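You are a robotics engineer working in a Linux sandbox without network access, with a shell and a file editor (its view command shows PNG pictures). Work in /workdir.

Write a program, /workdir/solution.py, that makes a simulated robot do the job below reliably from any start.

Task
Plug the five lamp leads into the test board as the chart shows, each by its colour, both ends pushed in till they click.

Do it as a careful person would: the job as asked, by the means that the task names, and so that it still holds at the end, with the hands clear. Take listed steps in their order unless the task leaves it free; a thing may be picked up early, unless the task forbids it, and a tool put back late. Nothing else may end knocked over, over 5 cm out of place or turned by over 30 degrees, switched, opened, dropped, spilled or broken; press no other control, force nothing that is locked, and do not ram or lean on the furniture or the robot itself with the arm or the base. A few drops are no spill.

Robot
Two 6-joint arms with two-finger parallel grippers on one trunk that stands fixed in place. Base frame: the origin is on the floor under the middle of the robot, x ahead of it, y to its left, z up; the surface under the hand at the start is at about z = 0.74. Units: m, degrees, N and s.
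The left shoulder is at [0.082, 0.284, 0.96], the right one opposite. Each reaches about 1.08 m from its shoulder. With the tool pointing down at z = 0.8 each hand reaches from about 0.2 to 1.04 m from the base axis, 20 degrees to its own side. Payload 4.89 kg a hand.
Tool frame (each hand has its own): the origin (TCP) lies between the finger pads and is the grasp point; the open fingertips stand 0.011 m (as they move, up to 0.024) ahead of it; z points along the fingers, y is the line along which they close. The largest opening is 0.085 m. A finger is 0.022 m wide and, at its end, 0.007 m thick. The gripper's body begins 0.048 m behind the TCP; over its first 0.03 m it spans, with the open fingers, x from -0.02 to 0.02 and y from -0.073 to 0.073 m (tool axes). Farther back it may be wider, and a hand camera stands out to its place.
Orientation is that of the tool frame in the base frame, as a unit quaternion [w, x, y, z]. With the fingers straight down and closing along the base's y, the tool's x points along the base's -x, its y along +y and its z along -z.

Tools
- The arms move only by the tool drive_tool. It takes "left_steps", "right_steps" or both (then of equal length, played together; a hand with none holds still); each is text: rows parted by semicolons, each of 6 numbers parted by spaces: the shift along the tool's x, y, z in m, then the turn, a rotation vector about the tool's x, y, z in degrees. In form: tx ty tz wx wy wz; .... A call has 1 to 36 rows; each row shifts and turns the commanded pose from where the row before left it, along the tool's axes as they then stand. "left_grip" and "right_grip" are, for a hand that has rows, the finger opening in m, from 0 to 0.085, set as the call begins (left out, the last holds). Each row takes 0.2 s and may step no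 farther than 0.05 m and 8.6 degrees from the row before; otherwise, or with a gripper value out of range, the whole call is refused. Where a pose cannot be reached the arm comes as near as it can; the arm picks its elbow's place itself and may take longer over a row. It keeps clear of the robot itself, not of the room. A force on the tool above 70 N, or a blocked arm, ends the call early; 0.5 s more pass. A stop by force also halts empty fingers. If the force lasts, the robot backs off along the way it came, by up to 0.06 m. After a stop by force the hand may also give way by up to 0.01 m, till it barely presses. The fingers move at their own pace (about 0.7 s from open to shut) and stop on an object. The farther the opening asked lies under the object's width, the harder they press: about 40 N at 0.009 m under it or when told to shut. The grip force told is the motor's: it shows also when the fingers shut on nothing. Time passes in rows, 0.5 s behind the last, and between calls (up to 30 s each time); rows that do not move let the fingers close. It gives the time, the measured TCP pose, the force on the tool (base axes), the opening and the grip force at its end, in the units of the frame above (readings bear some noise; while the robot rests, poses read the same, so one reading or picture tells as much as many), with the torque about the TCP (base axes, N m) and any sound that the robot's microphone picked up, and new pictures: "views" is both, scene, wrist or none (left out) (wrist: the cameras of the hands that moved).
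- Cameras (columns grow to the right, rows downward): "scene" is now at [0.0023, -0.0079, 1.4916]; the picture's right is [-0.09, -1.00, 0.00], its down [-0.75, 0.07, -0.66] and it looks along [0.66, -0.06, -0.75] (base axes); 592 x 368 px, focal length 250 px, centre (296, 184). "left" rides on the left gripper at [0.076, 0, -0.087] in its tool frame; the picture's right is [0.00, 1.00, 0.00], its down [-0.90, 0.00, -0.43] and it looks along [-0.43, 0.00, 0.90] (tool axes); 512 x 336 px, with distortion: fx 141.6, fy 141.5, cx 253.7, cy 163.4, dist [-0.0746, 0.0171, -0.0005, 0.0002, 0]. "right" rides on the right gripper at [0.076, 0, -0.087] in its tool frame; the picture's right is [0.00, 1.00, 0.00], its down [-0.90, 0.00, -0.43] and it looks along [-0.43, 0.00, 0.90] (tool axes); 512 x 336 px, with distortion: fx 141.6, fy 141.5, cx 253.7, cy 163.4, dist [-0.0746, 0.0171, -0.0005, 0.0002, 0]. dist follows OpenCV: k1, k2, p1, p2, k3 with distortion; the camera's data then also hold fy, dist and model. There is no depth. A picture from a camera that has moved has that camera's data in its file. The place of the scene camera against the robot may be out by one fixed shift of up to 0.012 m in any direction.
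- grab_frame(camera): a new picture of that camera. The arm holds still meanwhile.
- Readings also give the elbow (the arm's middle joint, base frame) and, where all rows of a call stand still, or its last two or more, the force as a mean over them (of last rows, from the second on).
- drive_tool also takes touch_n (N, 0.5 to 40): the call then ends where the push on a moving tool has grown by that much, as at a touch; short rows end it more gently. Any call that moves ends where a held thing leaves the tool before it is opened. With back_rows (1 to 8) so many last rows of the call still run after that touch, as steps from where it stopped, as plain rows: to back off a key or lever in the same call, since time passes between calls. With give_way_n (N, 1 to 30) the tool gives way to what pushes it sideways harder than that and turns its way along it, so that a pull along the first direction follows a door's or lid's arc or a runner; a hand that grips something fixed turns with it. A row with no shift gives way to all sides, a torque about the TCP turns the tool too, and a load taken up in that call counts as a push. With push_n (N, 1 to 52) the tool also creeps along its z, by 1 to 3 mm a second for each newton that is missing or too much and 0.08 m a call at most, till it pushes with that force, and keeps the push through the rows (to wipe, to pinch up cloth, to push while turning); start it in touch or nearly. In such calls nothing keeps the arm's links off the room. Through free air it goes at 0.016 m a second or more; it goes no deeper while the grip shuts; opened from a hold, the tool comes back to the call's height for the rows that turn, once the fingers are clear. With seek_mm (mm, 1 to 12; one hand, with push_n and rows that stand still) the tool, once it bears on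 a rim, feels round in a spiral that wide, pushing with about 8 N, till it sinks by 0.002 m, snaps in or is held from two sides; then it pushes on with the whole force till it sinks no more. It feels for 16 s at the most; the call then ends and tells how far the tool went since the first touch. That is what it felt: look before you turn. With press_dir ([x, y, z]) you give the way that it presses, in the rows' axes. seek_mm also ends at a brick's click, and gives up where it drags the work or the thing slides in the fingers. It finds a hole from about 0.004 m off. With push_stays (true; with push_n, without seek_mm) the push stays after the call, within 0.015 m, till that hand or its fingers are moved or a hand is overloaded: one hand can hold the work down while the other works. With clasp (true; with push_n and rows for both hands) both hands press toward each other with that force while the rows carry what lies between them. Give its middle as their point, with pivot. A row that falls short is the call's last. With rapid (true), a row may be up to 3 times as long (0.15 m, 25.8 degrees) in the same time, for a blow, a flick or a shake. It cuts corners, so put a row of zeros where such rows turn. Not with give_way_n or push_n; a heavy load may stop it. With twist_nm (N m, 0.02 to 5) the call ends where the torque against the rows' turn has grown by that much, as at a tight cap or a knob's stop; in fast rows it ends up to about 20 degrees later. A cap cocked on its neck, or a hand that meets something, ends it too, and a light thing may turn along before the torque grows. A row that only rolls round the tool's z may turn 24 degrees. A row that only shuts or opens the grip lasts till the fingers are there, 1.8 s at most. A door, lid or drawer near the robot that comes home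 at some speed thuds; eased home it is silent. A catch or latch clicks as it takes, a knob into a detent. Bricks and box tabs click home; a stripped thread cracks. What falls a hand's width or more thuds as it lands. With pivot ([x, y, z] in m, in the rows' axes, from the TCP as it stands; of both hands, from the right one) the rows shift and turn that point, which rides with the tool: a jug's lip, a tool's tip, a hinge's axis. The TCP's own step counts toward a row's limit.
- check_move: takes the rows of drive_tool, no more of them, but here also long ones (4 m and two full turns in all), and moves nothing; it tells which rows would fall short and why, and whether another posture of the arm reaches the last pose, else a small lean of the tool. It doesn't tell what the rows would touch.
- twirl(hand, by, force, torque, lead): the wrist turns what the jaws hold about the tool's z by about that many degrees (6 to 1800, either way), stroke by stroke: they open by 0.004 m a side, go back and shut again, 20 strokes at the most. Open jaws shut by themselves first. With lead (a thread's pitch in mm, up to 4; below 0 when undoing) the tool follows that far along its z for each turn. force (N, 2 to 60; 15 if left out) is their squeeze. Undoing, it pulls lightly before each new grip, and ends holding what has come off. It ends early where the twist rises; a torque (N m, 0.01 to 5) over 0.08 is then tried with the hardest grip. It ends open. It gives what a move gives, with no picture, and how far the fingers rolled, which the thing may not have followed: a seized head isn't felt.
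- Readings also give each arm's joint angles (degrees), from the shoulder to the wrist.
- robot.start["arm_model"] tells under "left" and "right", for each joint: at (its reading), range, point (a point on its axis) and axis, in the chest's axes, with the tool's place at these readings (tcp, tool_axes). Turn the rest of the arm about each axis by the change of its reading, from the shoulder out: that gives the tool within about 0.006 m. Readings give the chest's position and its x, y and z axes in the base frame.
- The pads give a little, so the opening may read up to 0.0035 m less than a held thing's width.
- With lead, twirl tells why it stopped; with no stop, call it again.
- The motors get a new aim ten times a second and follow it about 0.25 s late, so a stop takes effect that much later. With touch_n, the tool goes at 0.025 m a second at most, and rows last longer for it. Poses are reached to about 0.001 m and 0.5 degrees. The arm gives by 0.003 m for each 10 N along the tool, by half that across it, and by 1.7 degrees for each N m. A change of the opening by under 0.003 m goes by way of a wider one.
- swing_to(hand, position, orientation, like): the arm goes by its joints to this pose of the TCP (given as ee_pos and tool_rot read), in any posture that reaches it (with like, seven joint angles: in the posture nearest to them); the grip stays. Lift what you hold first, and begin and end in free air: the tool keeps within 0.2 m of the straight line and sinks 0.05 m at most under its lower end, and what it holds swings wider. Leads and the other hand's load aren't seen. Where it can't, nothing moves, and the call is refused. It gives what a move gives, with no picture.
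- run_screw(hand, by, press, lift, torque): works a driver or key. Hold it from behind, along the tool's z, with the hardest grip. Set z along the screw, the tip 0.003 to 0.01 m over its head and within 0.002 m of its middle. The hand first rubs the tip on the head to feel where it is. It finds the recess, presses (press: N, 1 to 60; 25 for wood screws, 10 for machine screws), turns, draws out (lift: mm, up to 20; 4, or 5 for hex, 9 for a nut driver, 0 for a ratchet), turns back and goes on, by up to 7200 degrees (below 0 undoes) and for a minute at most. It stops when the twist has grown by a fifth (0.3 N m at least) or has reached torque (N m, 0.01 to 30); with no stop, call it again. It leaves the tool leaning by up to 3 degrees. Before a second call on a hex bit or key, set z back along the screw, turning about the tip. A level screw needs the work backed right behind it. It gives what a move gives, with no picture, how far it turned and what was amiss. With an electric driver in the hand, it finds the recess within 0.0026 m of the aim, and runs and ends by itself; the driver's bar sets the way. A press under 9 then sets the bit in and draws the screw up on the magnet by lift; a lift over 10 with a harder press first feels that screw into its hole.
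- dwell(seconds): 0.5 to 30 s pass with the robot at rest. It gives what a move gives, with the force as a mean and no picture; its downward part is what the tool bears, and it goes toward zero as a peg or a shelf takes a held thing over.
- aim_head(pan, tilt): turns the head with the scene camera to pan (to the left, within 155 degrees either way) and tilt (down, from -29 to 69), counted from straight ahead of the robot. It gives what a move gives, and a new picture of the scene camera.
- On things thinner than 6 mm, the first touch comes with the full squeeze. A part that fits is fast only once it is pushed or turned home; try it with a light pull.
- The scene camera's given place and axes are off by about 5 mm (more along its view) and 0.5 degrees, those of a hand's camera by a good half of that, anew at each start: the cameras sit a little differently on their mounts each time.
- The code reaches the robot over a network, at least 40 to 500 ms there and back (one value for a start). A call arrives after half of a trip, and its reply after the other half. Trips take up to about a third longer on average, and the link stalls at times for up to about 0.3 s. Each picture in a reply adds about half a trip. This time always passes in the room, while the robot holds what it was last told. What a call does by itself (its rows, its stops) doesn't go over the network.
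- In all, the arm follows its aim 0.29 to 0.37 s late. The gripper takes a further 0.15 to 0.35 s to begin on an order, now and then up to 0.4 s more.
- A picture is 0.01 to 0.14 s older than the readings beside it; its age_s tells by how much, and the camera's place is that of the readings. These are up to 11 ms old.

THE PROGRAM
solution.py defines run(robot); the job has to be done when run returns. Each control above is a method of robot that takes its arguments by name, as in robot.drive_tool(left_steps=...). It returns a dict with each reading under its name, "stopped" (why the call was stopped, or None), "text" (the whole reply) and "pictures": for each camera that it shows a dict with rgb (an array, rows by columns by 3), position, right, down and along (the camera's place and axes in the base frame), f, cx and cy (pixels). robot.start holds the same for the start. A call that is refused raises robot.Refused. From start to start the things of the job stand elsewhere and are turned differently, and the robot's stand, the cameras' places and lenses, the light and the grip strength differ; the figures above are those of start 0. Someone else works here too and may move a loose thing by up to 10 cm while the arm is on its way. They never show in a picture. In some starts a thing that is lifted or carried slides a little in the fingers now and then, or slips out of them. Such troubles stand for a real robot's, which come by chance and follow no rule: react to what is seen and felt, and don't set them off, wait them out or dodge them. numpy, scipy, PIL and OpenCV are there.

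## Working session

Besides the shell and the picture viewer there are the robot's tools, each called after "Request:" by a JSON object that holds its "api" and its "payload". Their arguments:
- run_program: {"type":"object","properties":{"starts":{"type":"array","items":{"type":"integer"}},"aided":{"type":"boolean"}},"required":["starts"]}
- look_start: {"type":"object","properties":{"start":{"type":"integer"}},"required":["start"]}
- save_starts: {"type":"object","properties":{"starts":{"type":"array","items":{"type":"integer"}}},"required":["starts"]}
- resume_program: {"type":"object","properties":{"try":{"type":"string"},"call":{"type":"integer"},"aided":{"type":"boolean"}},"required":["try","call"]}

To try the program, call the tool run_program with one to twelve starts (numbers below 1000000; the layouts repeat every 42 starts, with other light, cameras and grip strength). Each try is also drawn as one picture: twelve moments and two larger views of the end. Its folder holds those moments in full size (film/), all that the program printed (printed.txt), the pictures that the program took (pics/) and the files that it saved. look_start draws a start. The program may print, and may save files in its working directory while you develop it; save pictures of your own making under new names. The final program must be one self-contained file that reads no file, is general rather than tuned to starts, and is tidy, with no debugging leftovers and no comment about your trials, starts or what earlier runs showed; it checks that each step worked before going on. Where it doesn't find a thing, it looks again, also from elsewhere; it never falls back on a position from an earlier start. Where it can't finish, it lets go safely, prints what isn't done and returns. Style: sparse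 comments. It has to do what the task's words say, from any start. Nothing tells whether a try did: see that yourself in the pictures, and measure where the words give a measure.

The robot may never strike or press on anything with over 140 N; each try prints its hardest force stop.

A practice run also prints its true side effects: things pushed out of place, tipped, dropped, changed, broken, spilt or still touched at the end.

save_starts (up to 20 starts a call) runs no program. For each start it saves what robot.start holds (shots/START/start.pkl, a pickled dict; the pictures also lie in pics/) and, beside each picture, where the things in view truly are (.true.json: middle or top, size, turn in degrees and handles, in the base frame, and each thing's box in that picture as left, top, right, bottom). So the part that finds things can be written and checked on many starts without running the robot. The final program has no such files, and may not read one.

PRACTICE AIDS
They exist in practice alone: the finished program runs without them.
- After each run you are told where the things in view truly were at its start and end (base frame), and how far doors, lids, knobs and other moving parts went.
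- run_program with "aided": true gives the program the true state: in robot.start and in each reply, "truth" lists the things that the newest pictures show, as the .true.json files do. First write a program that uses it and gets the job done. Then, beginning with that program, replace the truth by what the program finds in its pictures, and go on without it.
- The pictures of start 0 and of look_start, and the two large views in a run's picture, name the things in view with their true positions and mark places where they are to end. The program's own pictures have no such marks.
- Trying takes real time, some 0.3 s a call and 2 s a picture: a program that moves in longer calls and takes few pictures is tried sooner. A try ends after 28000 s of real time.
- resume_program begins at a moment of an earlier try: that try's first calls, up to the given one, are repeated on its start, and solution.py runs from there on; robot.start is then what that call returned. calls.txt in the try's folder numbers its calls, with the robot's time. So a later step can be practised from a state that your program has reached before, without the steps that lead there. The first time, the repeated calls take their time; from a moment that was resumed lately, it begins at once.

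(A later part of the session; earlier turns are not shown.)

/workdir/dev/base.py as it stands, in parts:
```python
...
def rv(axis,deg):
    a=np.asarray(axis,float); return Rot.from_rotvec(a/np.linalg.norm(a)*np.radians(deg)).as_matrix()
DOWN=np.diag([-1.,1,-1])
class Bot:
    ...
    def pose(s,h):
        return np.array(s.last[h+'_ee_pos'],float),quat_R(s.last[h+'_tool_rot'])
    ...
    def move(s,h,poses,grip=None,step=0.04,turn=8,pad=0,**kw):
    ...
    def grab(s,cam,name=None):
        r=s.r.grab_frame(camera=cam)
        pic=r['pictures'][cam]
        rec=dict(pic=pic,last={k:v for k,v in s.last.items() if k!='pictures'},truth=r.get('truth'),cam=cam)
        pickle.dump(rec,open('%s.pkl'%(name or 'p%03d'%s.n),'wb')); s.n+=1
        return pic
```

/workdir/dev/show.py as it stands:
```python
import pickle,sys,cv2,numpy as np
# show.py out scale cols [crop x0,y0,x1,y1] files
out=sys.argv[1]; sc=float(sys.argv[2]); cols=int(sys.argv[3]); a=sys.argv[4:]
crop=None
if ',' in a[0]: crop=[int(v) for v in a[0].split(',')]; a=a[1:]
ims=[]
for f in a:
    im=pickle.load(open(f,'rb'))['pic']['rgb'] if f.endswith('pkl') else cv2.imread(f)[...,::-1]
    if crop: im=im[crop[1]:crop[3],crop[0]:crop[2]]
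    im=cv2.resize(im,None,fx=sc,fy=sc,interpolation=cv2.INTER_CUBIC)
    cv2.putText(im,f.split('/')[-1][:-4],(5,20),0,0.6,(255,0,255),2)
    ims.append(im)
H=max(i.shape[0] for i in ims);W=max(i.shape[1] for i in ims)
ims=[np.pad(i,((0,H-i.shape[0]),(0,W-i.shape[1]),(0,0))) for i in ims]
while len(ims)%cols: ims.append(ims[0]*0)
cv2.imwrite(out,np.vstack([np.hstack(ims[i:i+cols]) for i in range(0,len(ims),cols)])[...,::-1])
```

View /workdir/dev/m.png

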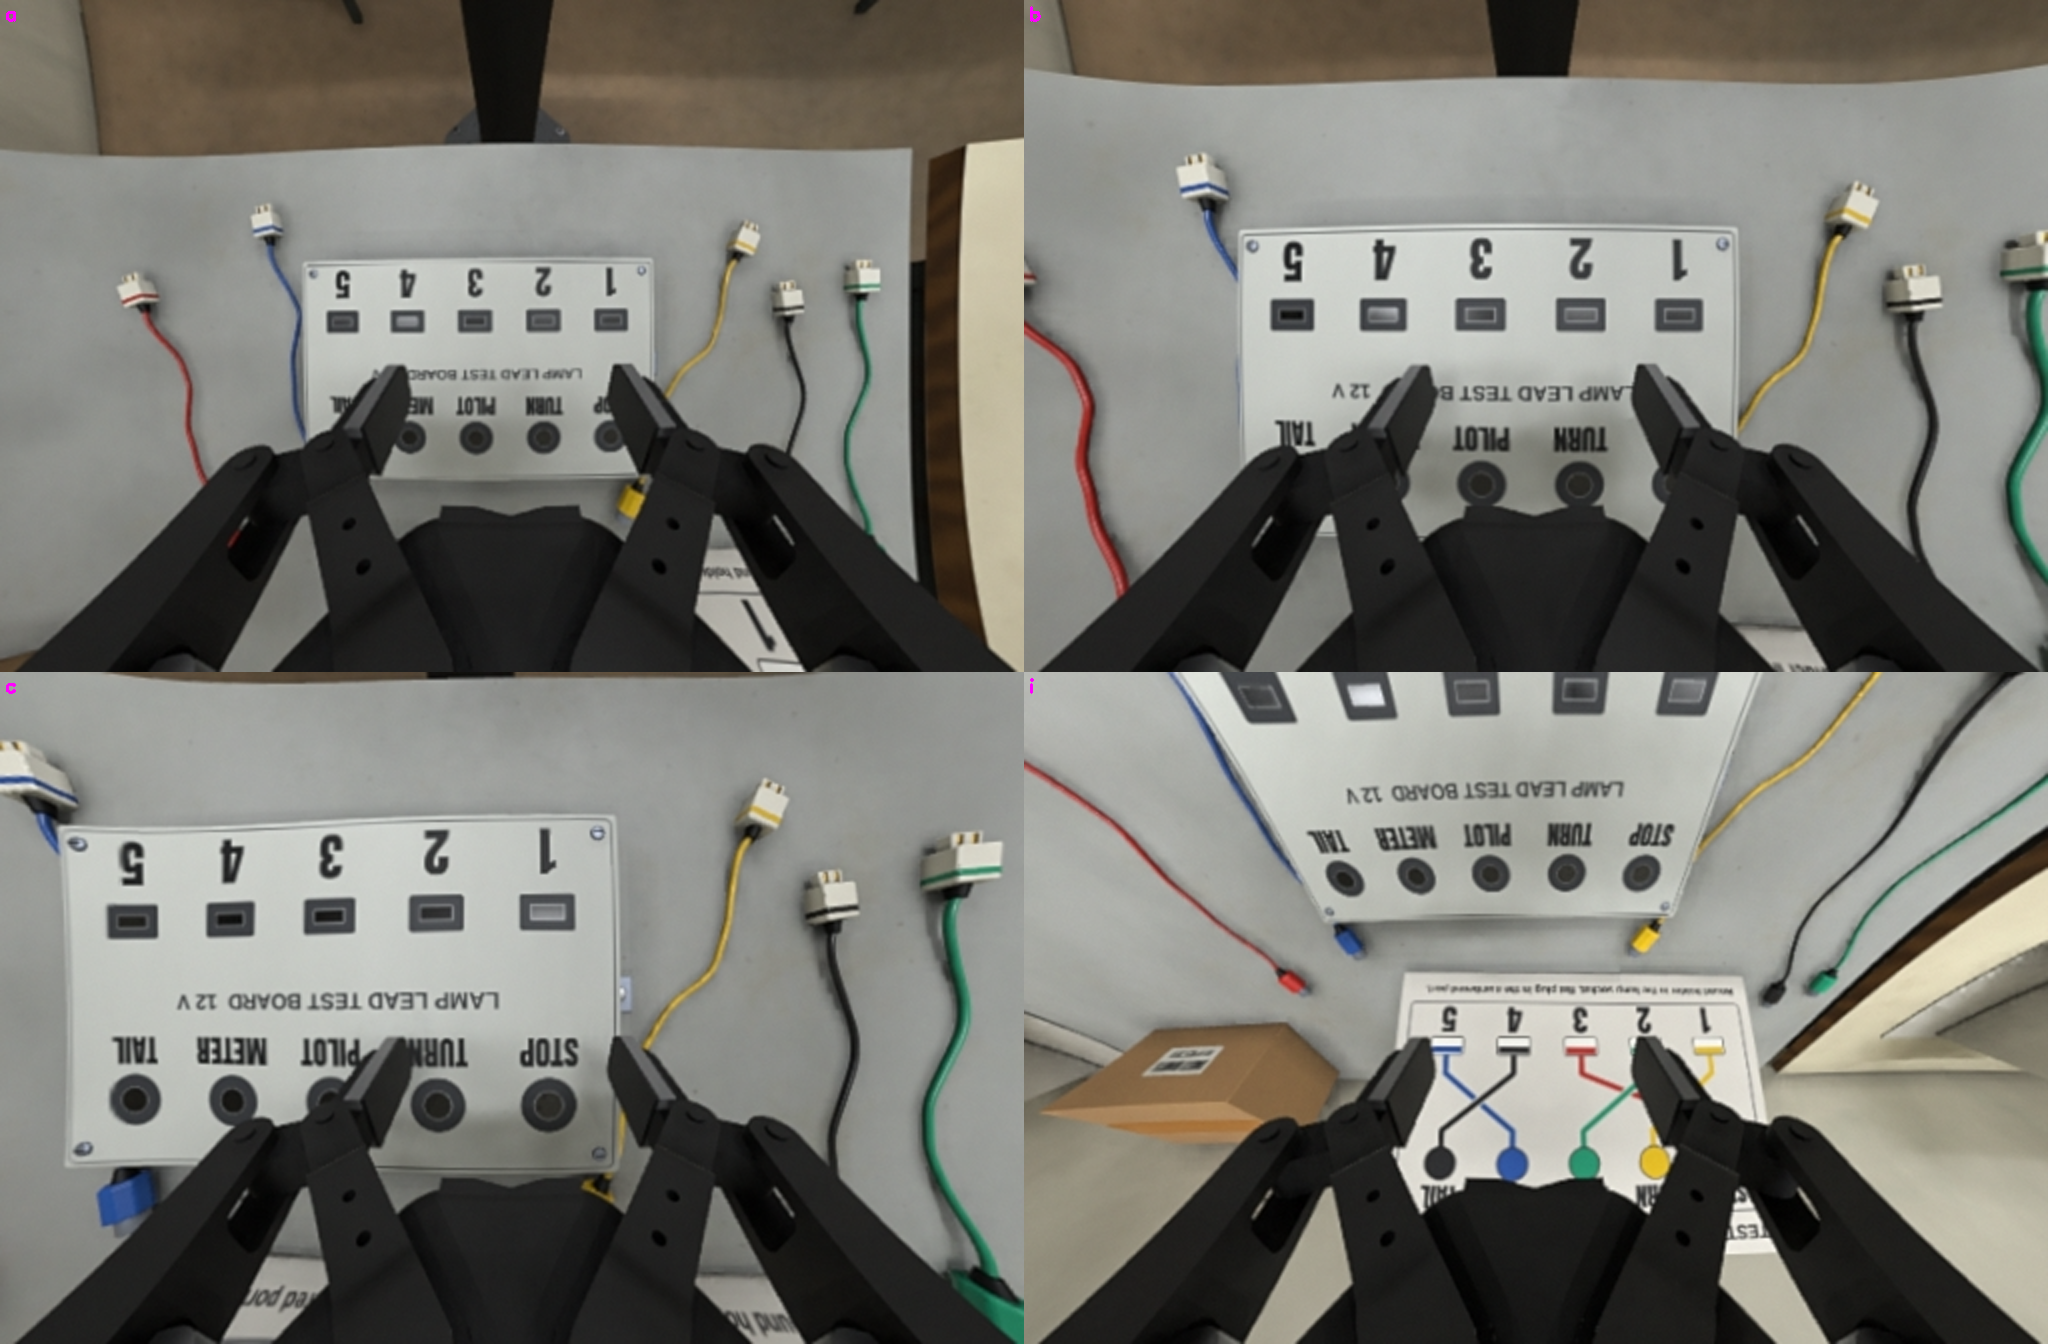

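View /workdir/dev/m2.png

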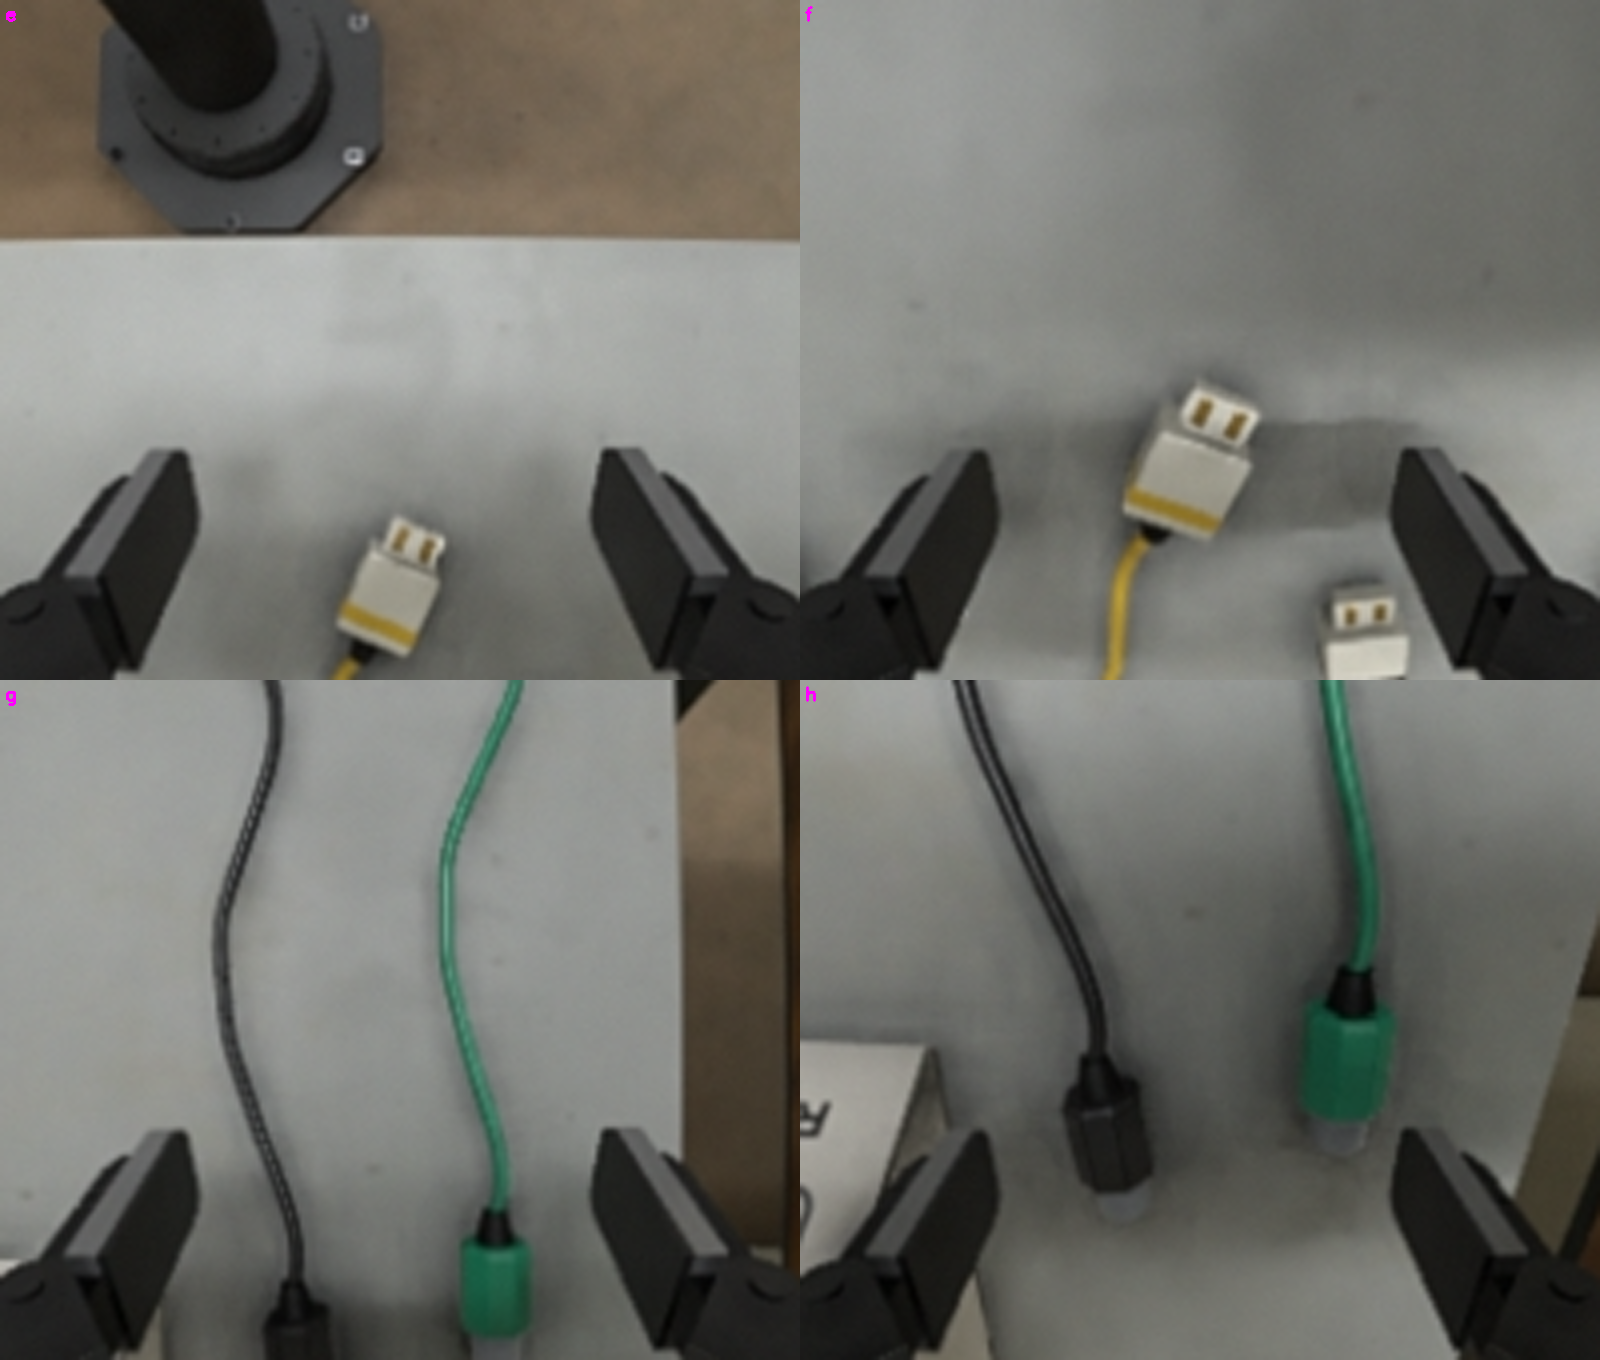

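```bash
cd /workdir; cat > dev/cam.py <<'E'
import numpy as np, cv2, pickle
class Cam:
    def __init__(s,pic):
        s.rgb=pic['rgb']; s.p=np.array(pic['position'],float)
        R=np.array([pic['right'],pic['down'],pic['along']],float).T
        u,_,v=np.linalg.svd(R); s.R=u@v
        s.K=np.array([[pic['f'],0,pic['cx']],[0,pic.get('fy',pic['f']),pic['cy']],[0,0,1]])
        s.d=np.array(pic.get('dist',np.zeros(5)),float)
    def proj(s,P):
        P=np.asarray(P,float); c=(P-s.p)@s.R
        x=c[...,0]/c[...,2]; y=c[...,1]/c[...,2]; r=x*x+y*y; k1,k2,p1,p2,k3=s.d
        g=1+k1*r+k2*r*r+k3*r**3
        return np.stack([s.K[0,0]*(x*g+2*p1*x*y+p2*(r+2*x*x))+s.K[0,2], s.K[1,1]*(y*g+p1*(r+2*y*y)+2*p2*x*y)+s.K[1,2]],-1)
    def ray(s,uv):
        uv=np.asarray(uv,float)
        n=cv2.undistortPointsIter(uv.reshape(-1,1,2),s.K,s.d,None,None,(3,50,1e-9)).reshape(-1,2)
        d=np.c_[n,np.ones(len(n))]@s.R.T
        return (d/np.linalg.norm(d,axis=1)[:,None]).reshape(uv.shape[:-1]+(3,))
    def hit(s,uv,z):
        d=s.ray(uv); return s.p+d*((z-s.p[2])/d[...,2])[...,None]
    def ortho(s,x0,x1,y0,y1,z,res):
        X,Y=np.meshgrid(np.arange(x1,x0,-res),np.arange(y1,y0,-res),indexing='ij')
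        uv=s.proj(np.stack([X,Y,X*0+z],-1)).astype(np.float32)
        return cv2.remap(s.rgb,uv[...,0],uv[...,1],cv2.INTER_CUBIC)
def load(f): return Cam(pickle.load(open(f,'rb'))['pic'])
def tri(cs,uvs):
    A=0;b=0
    for c,uv in zip(cs,uvs):
        d=c.ray(uv); M=np.eye(3)-np.outer(d,d); A=A+M; b=b+M@c.p
    return np.linalg.solve(A,b)
E
cat > dev/m1.py <<'E'
from cam import *
R='../runs/005_start0/'
a,b,c,d,i=[load(R+n+'.pkl') for n in 'abcdi']
print(tri([a,b,c],[(610/2,320/2),((1679-1024)/2,314/2),(547/2,(912-672)/2)]))
print(tri([a,b,c],[(342/2,321/2),((1292-1024)/2,315/2),(132/2,(921-672)/2)]))
print(tri([a,b,c],[(543/2,436/2),((1579-1024)/2,484/2),(438/2,(1105-672)/2)]))
ims=[k.ortho(0.52,0.79,-0.19,0.17,0.78,0.0004) for k in (a,b,c,i)]
cv2.imwrite('m.png',np.vstack([np.hstack(ims[:2]),np.hstack(ims[2:])])[...,::-1])
print(pickle.load(open(R+'i.pkl','rb'))['truth'])
E
cd dev; python3 m1.py | cut -c1-3000
```

```text
[0.58046019 0.09005676 0.78035687]
[ 0.58145188 -0.15036459  0.78081681]
[0.68463303 0.03023927 0.78047671]
[{'name': 'red lamp lead', 'centre': [0.69, -0.351, 0.744], 'corners': [[0.809, -0.309, 0.75], [0.809, -0.309, 0.75], [0.571, -0.394, 0.747], [0.571, -0.394, 0.747]], 'top_z': 0.75}, {'name': 'red holder plug', 'centre': [0.832, -0.3, 0.75], 'size': [0.019, 0.019, 0.036], 'yaw': -70.0, 'tilt': 90, 'foot_top_z': [0.74, 0.759]}, {'name': 'red banded flat plug', 'centre': [0.549, -0.402, 0.747], 'size': [0.022, 0.015, 0.034], 'yaw': -70.0, 'tilt': 90, 'foot_top_z': [0.74, 0.755]}, {'name': 'yellow lamp lead', 'centre': [0.638, 0.183, 0.744], 'corners': [[0.753, 0.131, 0.75], [0.523, 0.235, 0.747], [0.523, 0.235, 0.747], [0.753, 0.131, 0.75]], 'top_z': 0.75}, {'name': 'yellow holder plug', 'centre': [0.776, 0.121, 0.75], 'size': [0.019, 0.019, 0.036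], 'yaw': -114.0, 'tilt': 90, 'foot_top_z': [0.74, 0.759]}, {'name': 'yellow banded flat plug', 'centre': [0.501, 0.245, 0.747], 'size': [0.022, 0.015, 0.034], 'yaw': -114.0, 'tilt': 90, 'foot_top_z': [0.74, 0.755]}, {'name': 'green lamp lead', 'centre': [0.69, 0.379, 0.744], 'corners': [[0.816, 0.381, 0.75], [0.565, 0.377, 0.747], [0.565, 0.377, 0.747], [0.816, 0.381, 0.75]], 'top_z': 0.75}, {'name': 'green holder plug', 'centre': [0.841, 0.381, 0.75], 'size': [0.019, 0.019, 0.036], 'yaw': -89.0, 'tilt': 90, 'foot_top_z': [0.74, 0.759]}, {'name': 'green banded flat plug', 'centre': [0.541, 0.376, 0.747], 'size': [0.022, 0.015, 0.034], 'yaw': -89.0, 'tilt': 90, 'foot_top_z': [0.74, 0.755]}, {'name': 'blue lamp lead', 'centre': [0.626, -0.226, 0.744], 'corners': [[0.75, -0.202, 0.75], [0.75, -0.202, 0.75], [0.503, -0.25, 0.747], [0.503, -0.25, 0.747]], 'top_z': 0.75}, {'name': 'blue holder plug', 'centre': [0.775, -0.197, 0.75], 'size': [0.019, 0.019, 0.036], 'yaw': -79.0, 'tilt': 90, 'foot_top_z': [0.74, 0.759]}, {'name': 'blue banded flat plug', 'centre': [0.479, -0.254, 0.747], 'size': [0.022, 0.015, 0.034], 'yaw': -79.0, 'tilt': 90, 'foot_top_z': [0.74, 0.755]}, {'name': 'black lamp lead', 'centre': [0.712, 0.309, 0.744], 'corners': [[0.837, 0.323, 0.75], [0.837, 0.323, 0.75], [0.587, 0.294, 0.747], [0.587, 0.294, 0.747]], 'top_z': 0.75}, {'name': 'black holder plug', 'centre': [0.862, 0.326, 0.75], 'size': [0.019, 0.019, 0.036], 'yaw': -83.0, 'tilt': 90, 'foot_top_z': [0.74, 0.759]}, {'name': 'black banded flat plug', 'centre': [0.563, 0.291, 0.747], 'size': [0.022, 0.015, 0.034], 'yaw': -83.0, 'tilt': 90, 'foot_top_z': [0.74, 0.755]}, {'name': 'wiring chart', 'centre': [0.92, 0.055, 0.873], 'size': [0.42, 0.193, 0.265], 'yaw': -91.0, 'tilt': 0, 'foot_top_z': [0.74,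 1.005]}]
```

View /workdir/dev/m.png

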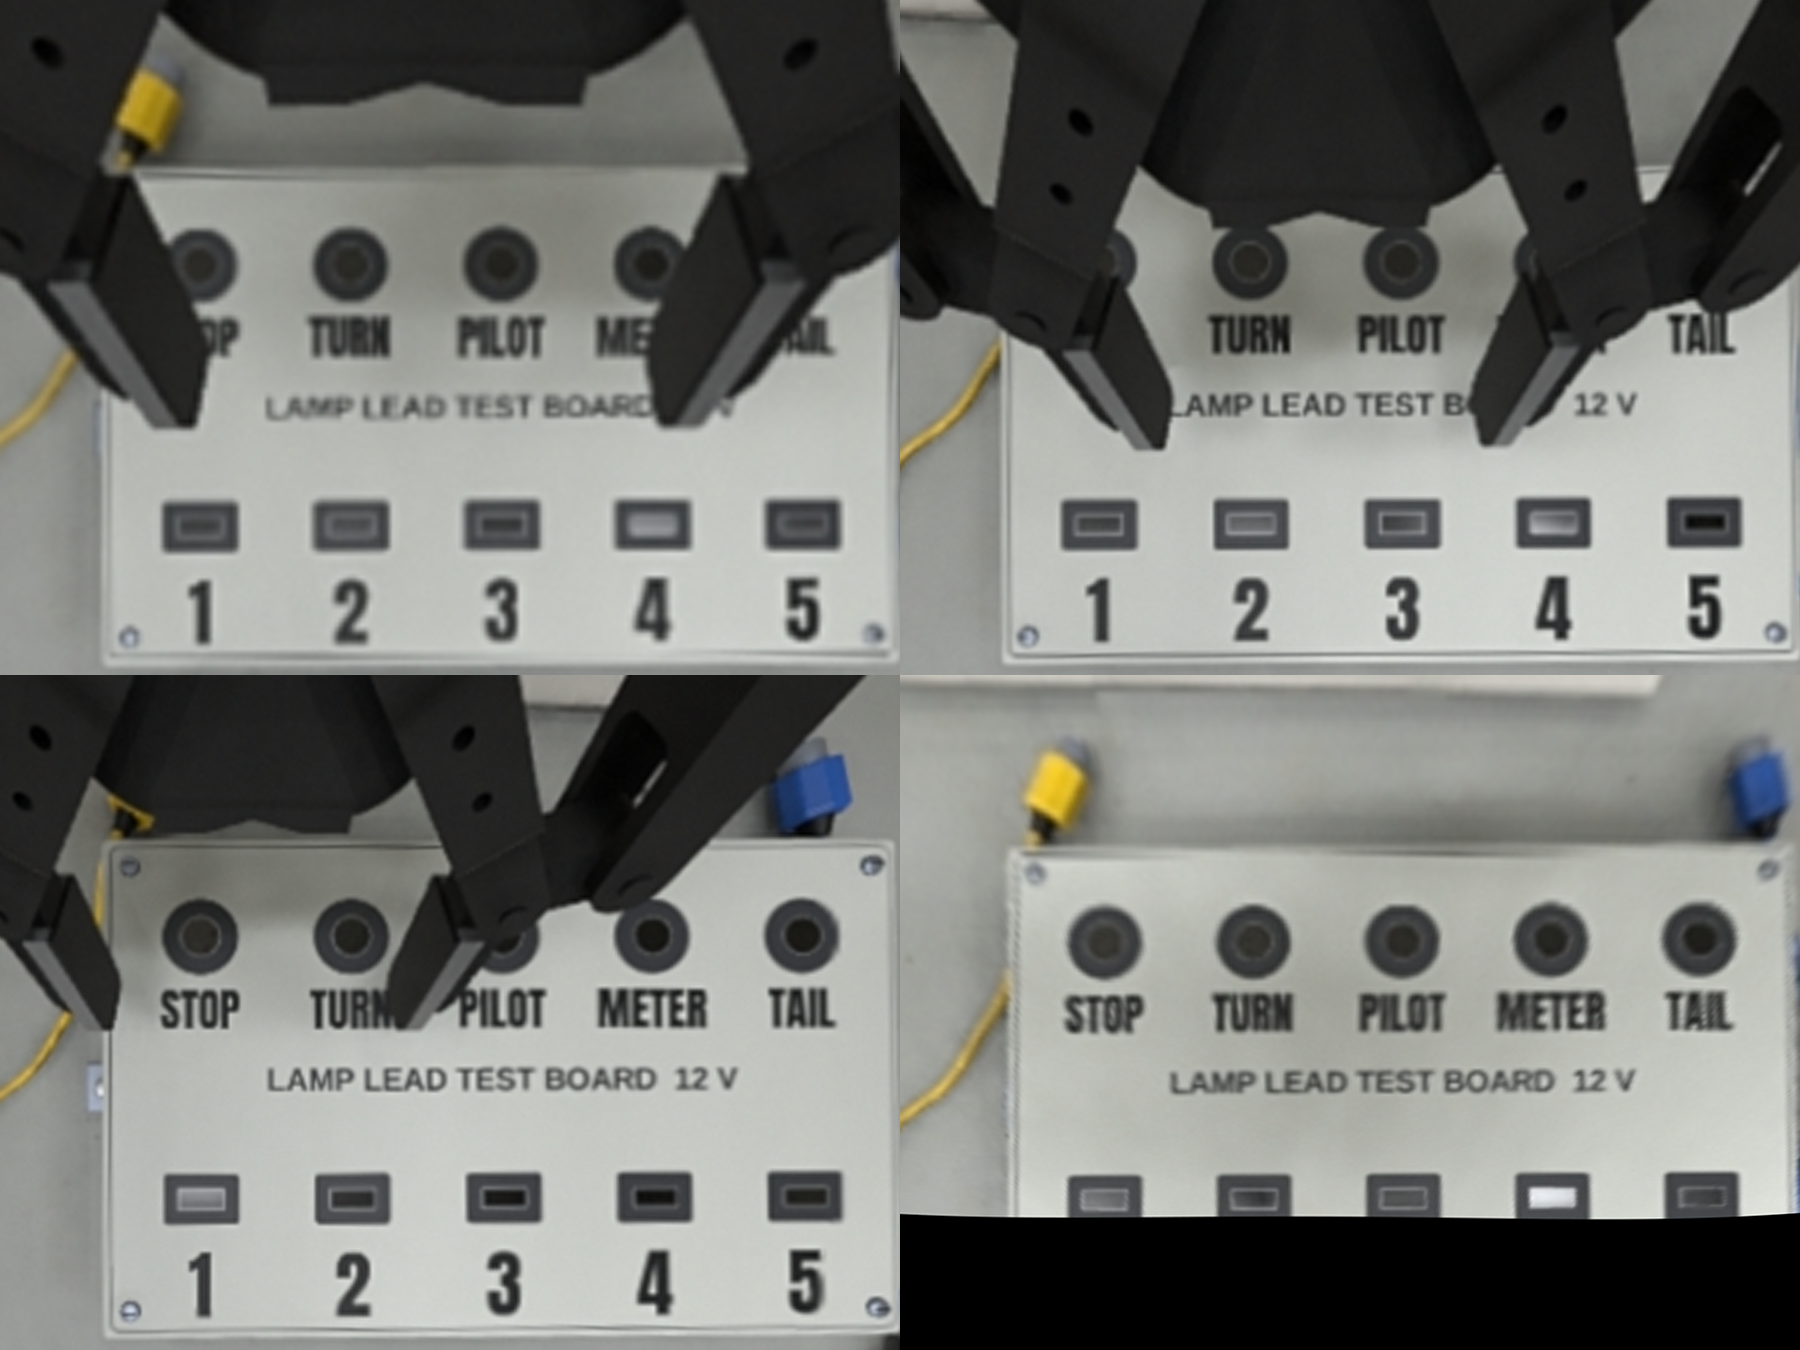

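```bash
cd /workdir; cat > dev/e2.py <<'E'
UP=np.array([0,0,1.])
def frame(z,x):
    z=z/np.linalg.norm(z); x=x-z*(x@z); x/=np.linalg.norm(x); return np.c_[x,np.cross(z,x),z]
def brief(r,h): 
    print('  t',r['t'],r[h+'_ee_pos'],'F',r[h+'_force'],'T',r[h+'_ft_torque'],'gap',r[h+'_finger_gap'],r[h+'_grip_force'],r[h+'_joint angles'],r['stopped'],[ (k,r[k]) for k in r if not k.startswith(('left','right','chest','head')) and k not in('t','stopped','text','truth','pictures','arm_model')])
def run(robot):
    b=Bot(robot); h='left'
    T={t['name']:t for t in robot.start['truth']}
    f=T['yellow banded flat plug']; c=np.array(f['centre']); yaw=np.radians(f['yaw']+90); a=-np.array([np.cos(yaw),np.sin(yaw),0])
    th=np.radians(55)
    R=frame(a*np.sin(th)-UP*np.cos(th),UP)
    tip=c-a*0.005; tip[2]=0.74+0.001+0.011*np.sin(th)
    p=tip-R[:,2]*0.023
    b.move('right',[([0.55,-0.2,0.90],rv([1,0,0],60)@rv([0,0,1],-90)@DOWN)])
    brief(b.last,'right')
    brief(b.move(h,[(p+UP*0.1,R)],grip=0.045,pad=1),h); b.grab(h,'a')
    brief(b.move(h,[(p+UP*0.01,R)],pad=1),h);brief(b.move(h,[(p,R)],pad=1),h); b.grab(h,'b')
    brief(b.move(h,[(p,R)],grip=0.0,pad=3),h); b.grab(h,'c'); b.grab('right','c2')
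    brief(b.move(h,[(p+UP*0.12,R)],pad=1),h); b.grab(h,'d'); b.grab('right','d2');b.grab('scene','d3')
    th=np.radians(35)
    R2=frame(np.array([np.sin(th),0,-np.cos(th)]),np.array([-1.,0,0]))
    Pl=R.T@(c+a*0.017-p)
    s=np.array([0.5805,0.090,0.78])
    q=s-R2@Pl
    brief(b.move(h,[(q+UP*0.1,R2)],pad=1),h); b.grab(h,'e'); b.grab('right','e2');b.grab('scene','e3')
    brief(b.move(h,[(q+UP*0.02,R2)],pad=1),h);brief(b.move(h,[(q+UP*0.004,R2)],pad=1),h); b.grab(h,'f'); b.grab('right','f2')
    print('q',q)
    b.last=robot.drive_tool(left_steps='0 0 0 0 0 0;0 0 0 0 0 0',push_n=20,seek_mm=5,press_dir=list(R2.T@-UP)); print(b.last['text']); brief(b.last,h)
    b.grab(h,'g'); b.grab('right','g2')
    p,R=b.pose(h)
    brief(b.move(h,[(p,R)],grip=0.04,pad=3),h)
    brief(b.move(h,[(p-R[:,2]*0.08,R),([0.5,0.35,1.0],DOWN)]),h); b.grab(h,'h'); b.grab('right','h2');b.grab('scene','h3')
E
cat dev/base.py dev/e2.py > solution.py
cat > dev/m2.py <<'E'
from cam import *
R='../runs/005_start0/'
e,f,g,h=[load(R+n+'.pkl') for n in 'efgh']
ims=[k.ortho(0.471,0.531,0.215,0.275,0.755,0.0001) for k in (e,f)]+[k.ortho(0.811,0.871,0.351,0.411,0.75,0.0001) for k in (g,h)]
for im in ims:
    for i in range(0,600,100): im[i,:]=(255,0,255); im[:,i]=(255,0,255)
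cv2.imwrite('m.png',np.vstack([np.hstack(ims[:2]),np.hstack(ims[2:])])[...,::-1])
E
cd dev; python3 m2.py
```

```text
Traceback (most recent call last):
  File "/workdir/dev/m2.py", line 7, in <module>
    cv2.imwrite('m.png',np.vstack([np.hstack(ims[:2]),np.hstack(ims[2:])])[...,::-1])
                        ~~~~~~~~~^^^^^^^^^^^^^^^^^^^^^^^^^^^^^^^^^^^^^^^^^
ValueError: all the input array dimensions except for the concatenation axis must match exactly, but along dimension 1, the array at index 0 has size 1202 and the array at index 1 has size 1200
```

Request:
{"api": "run_program", "payload": {"starts": [0], "aided": true}}

```text
start 0: the program ran to its end; ended at 42 s after 29 calls; force stops 0; side effects: none; picture: runs/006_start0/film.png
truly, at the start (base frame, m): red lamp lead middle [0.69, -0.351, 0.744]; red holder plug middle [0.832, -0.3, 0.75], turned -70.0 degrees; red banded flat plug middle [0.549, -0.402, 0.747], turned -70.0 degrees; yellow lamp lead middle [0.638, 0.183, 0.744]; yellow holder plug middle [0.776, 0.121, 0.75], turned -114.0 degrees; yellow banded flat plug middle [0.501, 0.245, 0.747], turned -114.0 degrees; green lamp lead middle [0.69, 0.379, 0.744]; green holder plug middle [0.841, 0.381, 0.75], turned -89.0 degrees; green banded flat plug middle [0.541, 0.376, 0.747], turned -89.0 degrees; blue lamp lead middle [0.626, -0.226, 0.744]; blue holder plug middle [0.775, -0.197, 0.75], turned -79.0 degrees; blue banded flat plug middle [0.479, -0.254, 0.747], turned -79.0 degrees; black lamp lead middle [0.712, 0.309, 0.744]; black holder plug middle [0.862, 0.326, 0.75], turned -83.0 degrees; black banded flat plug middle [0.563, 0.291, 0.747], turned -83.0 degrees; dust boot middle [0.67, 0.62, 0.755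], turned -90.0 degrees
truly, at the end (base frame, m): red lamp lead middle [0.69, -0.351, 0.744]; red holder plug middle [0.832, -0.3, 0.75], turned -70.0 degrees; red banded flat plug middle [0.549, -0.402, 0.747], turned -70.0 degrees; yellow lamp lead middle [0.682, 0.107, 0.816]; yellow holder plug middle [0.81, 0.138, 0.753], turned -73.0 degrees; yellow banded flat plug middle [0.586, 0.09, 0.787], turned -89.0 degrees; green lamp lead middle [0.69, 0.379, 0.744]; green holder plug middle [0.841, 0.381, 0.75], turned -89.0 degrees; green banded flat plug middle [0.541, 0.376, 0.747], turned -89.0 degrees; blue lamp lead middle [0.626, -0.226, 0.744]; blue holder plug middle [0.775, -0.197, 0.75], turned -79.0 degrees; blue banded flat plug middle [0.479, -0.254, 0.747], turned -79.0 degrees; black lamp lead middle [0.712, 0.309, 0.744]; black holder plug middle [0.862, 0.326, 0.75], turned -83.0 degrees; black banded flat plug middle [0.563, 0.291, 0.747], turned -83.0 degrees; lamp holder middle [0.56, 0.63, 0.76], turned -90.0 degrees
.0, 79.8, 75.2, 100.6, -7.4] None []
  t 14.7 [0.5212, 0.2339, 0.8837] F [-0.1, 0.5, -0.4] T [-0.04, -0.01, 0.0] gap 0.022 40.0 [11.3, 40.4, 0.0, 76.9, 63.1, 100.0, -7.5] None []
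  t 19.5 [0.5663, 0.0928, 0.9213] F [-0.1, -1.1, -0.7] T [-0.03, 0.04, -0.02] gap 0.022 39.8 [26.0, 18.4, 0.0, 121.1, 171.8, 104.9, 21.9] None []
  t 22.5 [0.5647, 0.0896, 0.8405] F [-0.9, 0.0, -0.4] T [-0.03, -0.03, 0.0] gap 0.022 40.3 [26.3, 29.0, 0.0, 123.1, 184.2, 104.8, 21.7] None []
  t 23.8 [0.5647, 0.0893, 0.8253] F [-0.4, -0.6, -0.2] T [-0.02, -0.01, 0.0] gap 0.022 40.1 [26.3, 31.2, 0.0, 123.2, 186.5, 104.6, 22.4] None []
q [0.56429707 0.09       0.8208405 ]
t: 33.9
left_ee_pos: [0.5684, 0.0897, 0.8108]
left_tool_rot: [0.319, -0.005, 0.948, -0.002]
left_force: [-0.7, 0.4, 1.9]
left_mean force: [-0.69, 0.03, 7.94]
left_ft_torque: [-0.06, 0.04, 0.01]
left_finger_gap: 0.022
left_grip_force: 39.7
left_joint angles: [26.5, 34.5, 0.0, 123.4, 192.0, 105.7, 22.3]
left_elbow: [0.272, 0.3068, 1.3097]
right_ee_pos: [0.55, -0.2, 0.9006]
right_tool_rot: [-0.353, 0.611, 0.613, 0.355]
right_force: [0.1, 0.3, -0.8]
right_mean force: [0.03, 0.09, 0.04]
right_ft_torque: [0.01, -0.03, -0.03]
right_finger_gap: 0.0852
right_grip_force: 0.1
right_joint angles: [-14.7, 17.9, 0.0, 122.7, 116.9, 33.0, 62.1]
right_elbow: [0.1884, -0.4436, 1.3649]
left joints allow a turn about the tool's z of: [190.0, -150.0]
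the left tool went since the first touch: [0.0035, 0.0003, -0.0101]
chest position: [-0.0001, 0.0001, 0.96]
chest axes: [[1.0, 0.0, 0.0], [0.0, 1.0, 0.0], [0.0, 0.0, 1.0]]
head pan, tilt: [-5.1, 48.8]
heard: snap
stopped in row 2 (left hand): it sank and bears again, or is held from two sides; the commanded pose is now the measured one
  t 33.9 [0.5684, 0.0897, 0.8108] F [-0.7, 0.4, 1.9] T [-0.06, 0.04, 0.01] gap 0.022 39.7 [26.5, 34.5, 0.0, 123.4, 192.0, 105.7, 22.3] stopped in row 2 (left hand): it sank and bears again, or is held from two sides; the commanded pose is now the measured one [('the left tool went since the first touch', [0.0035, 0.0003, -0.0101]), ('heard', 'snap'), ('stopped in row 2 (left hand)', 'it sank and bears again, or is held from two sides; the commanded pose is now the measured one')]
  t 37.0 [0.5684, 0.0897, 0.8108] F [-0.3, -0.6, -0.6] T [0.01, 0.01, 0.03] gap 0.0395 0.1 [26.5, 34.5, 0.0, 123.3, 192.0, 105.7, 22.3] None []
  t 41.0 [0.5003, 0.3504, 0.9998] F [1.0, 0.7, -0.6] T [-0.02, -0.03, 0.0] gap 0.0395 0.1 [-8.4, -5.5, 0.0, 116.6, 111.3, 90.1, -8.5] None []
```

View /workdir/dev/m.png

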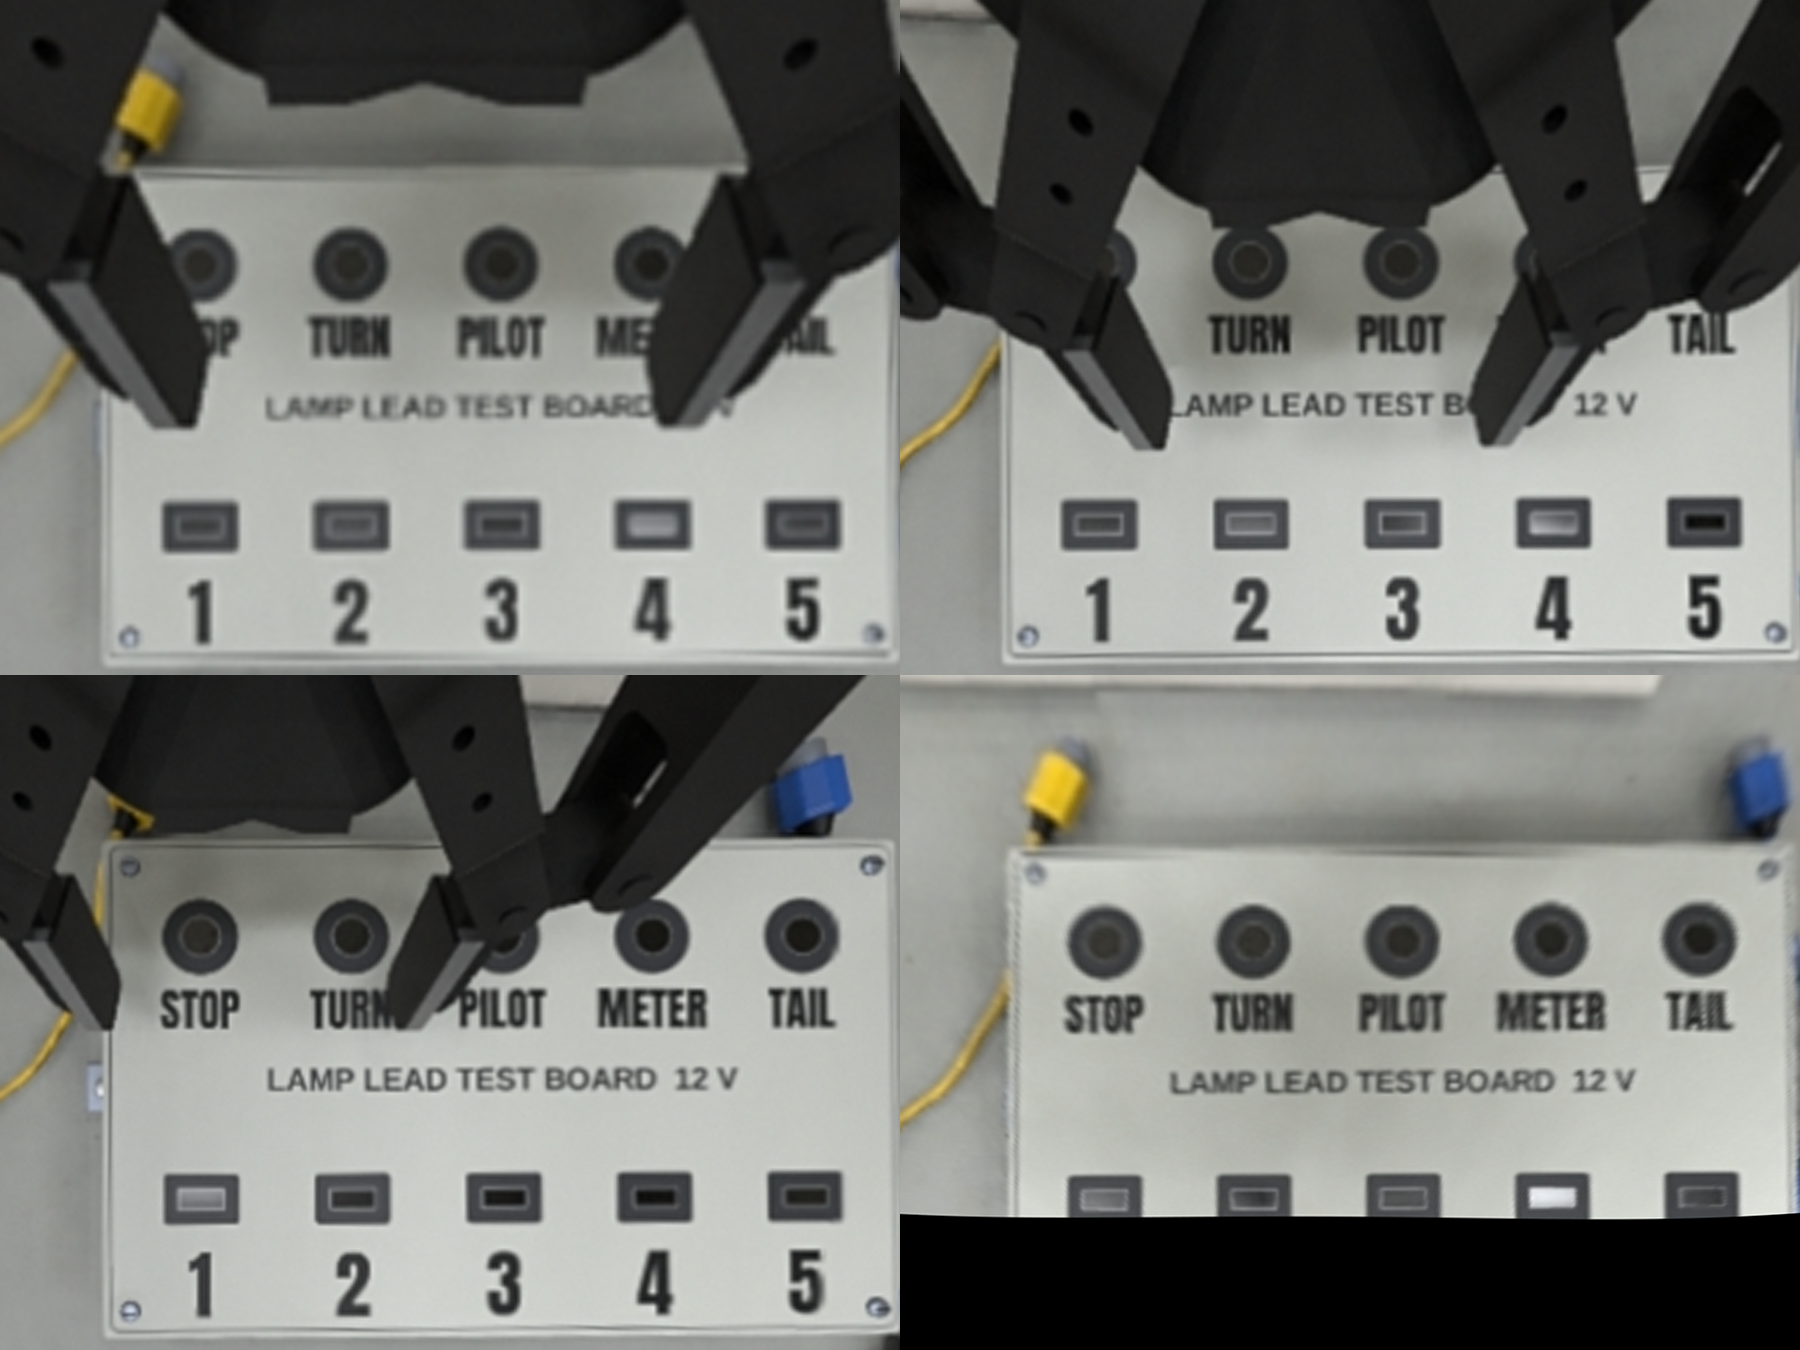

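```bash
cd /workdir; R=runs/006_start0; head -8 $R/printed.txt; python3 dev/show.py dev/m.png 1.2 3 $R/{b,c,d,d2,e,e2,f,g,h2}.pkl; cd dev; sed -i 's/for im in ims:/ims=[i[:600,:600].copy() for i in ims]\nfor im in ims:/; s/m.png/m2.png/' m2.py; python3 m2.py
```

```text
  t 3.9 [0.5503, -0.2001, 0.9007] F [0.0, -0.2, 0.4] T [-0.02, 0.05, 0.02] gap 0.0852 0.0 [-14.7, 18.0, 0.0, 122.5, 116.6, 33.0, 62.0] None []
  t 6.6 [0.5215, 0.2357, 0.8635] F [0.4, -0.6, -0.7] T [0.01, -0.02, 0.02] gap 0.0454 0.1 [11.3, 41.8, 0.0, 77.7, 65.1, 100.4, -7.2] None []
  t 8.7 [0.5239, 0.2353, 0.7705] F [-1.2, -0.1, 1.0] T [0.01, 0.0, 0.04] gap 0.0454 0.1 [11.2, 49.0, 0.0, 80.1, 75.1, 100.2, -7.6] None []
  t 10.0 [0.5224, 0.2345, 0.7639] F [-0.5, -0.8, -0.6] T [0.02, 0.02, 0.02] gap 0.0454 0.1 [11.4, 49.6, 0.0, 80.2, 75.6, 100.4, -7.1] None []
  t 12.1 [0.5234, 0.2352, 0.7638] F [-0.2, 0.1, -0.2] T [-0.01, -0.01, 0.0] gap 0.022 40.5 [11.4, 49.9, 0.0, 79.8, 75.2, 100.6, -7.4] None []
  t 14.7 [0.5212, 0.2339, 0.8837] F [-0.1, 0.5, -0.4] T [-0.04, -0.01, 0.0] gap 0.022 40.0 [11.3, 40.4, 0.0, 76.9, 63.1, 100.0, -7.5] None []
  t 19.5 [0.5663, 0.0928, 0.9213] F [-0.1, -1.1, -0.7] T [-0.03, 0.04, -0.02] gap 0.022 39.8 [26.0, 18.4, 0.0, 121.1, 171.8, 104.9, 21.9] None []
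  t 22.5 [0.5647, 0.0896, 0.8405] F [-0.9, 0.0, -0.4] T [-0.03, -0.03, 0.0] gap 0.022 40.3 [26.3, 29.0, 0.0, 123.1, 184.2, 104.8, 21.7] None []
```

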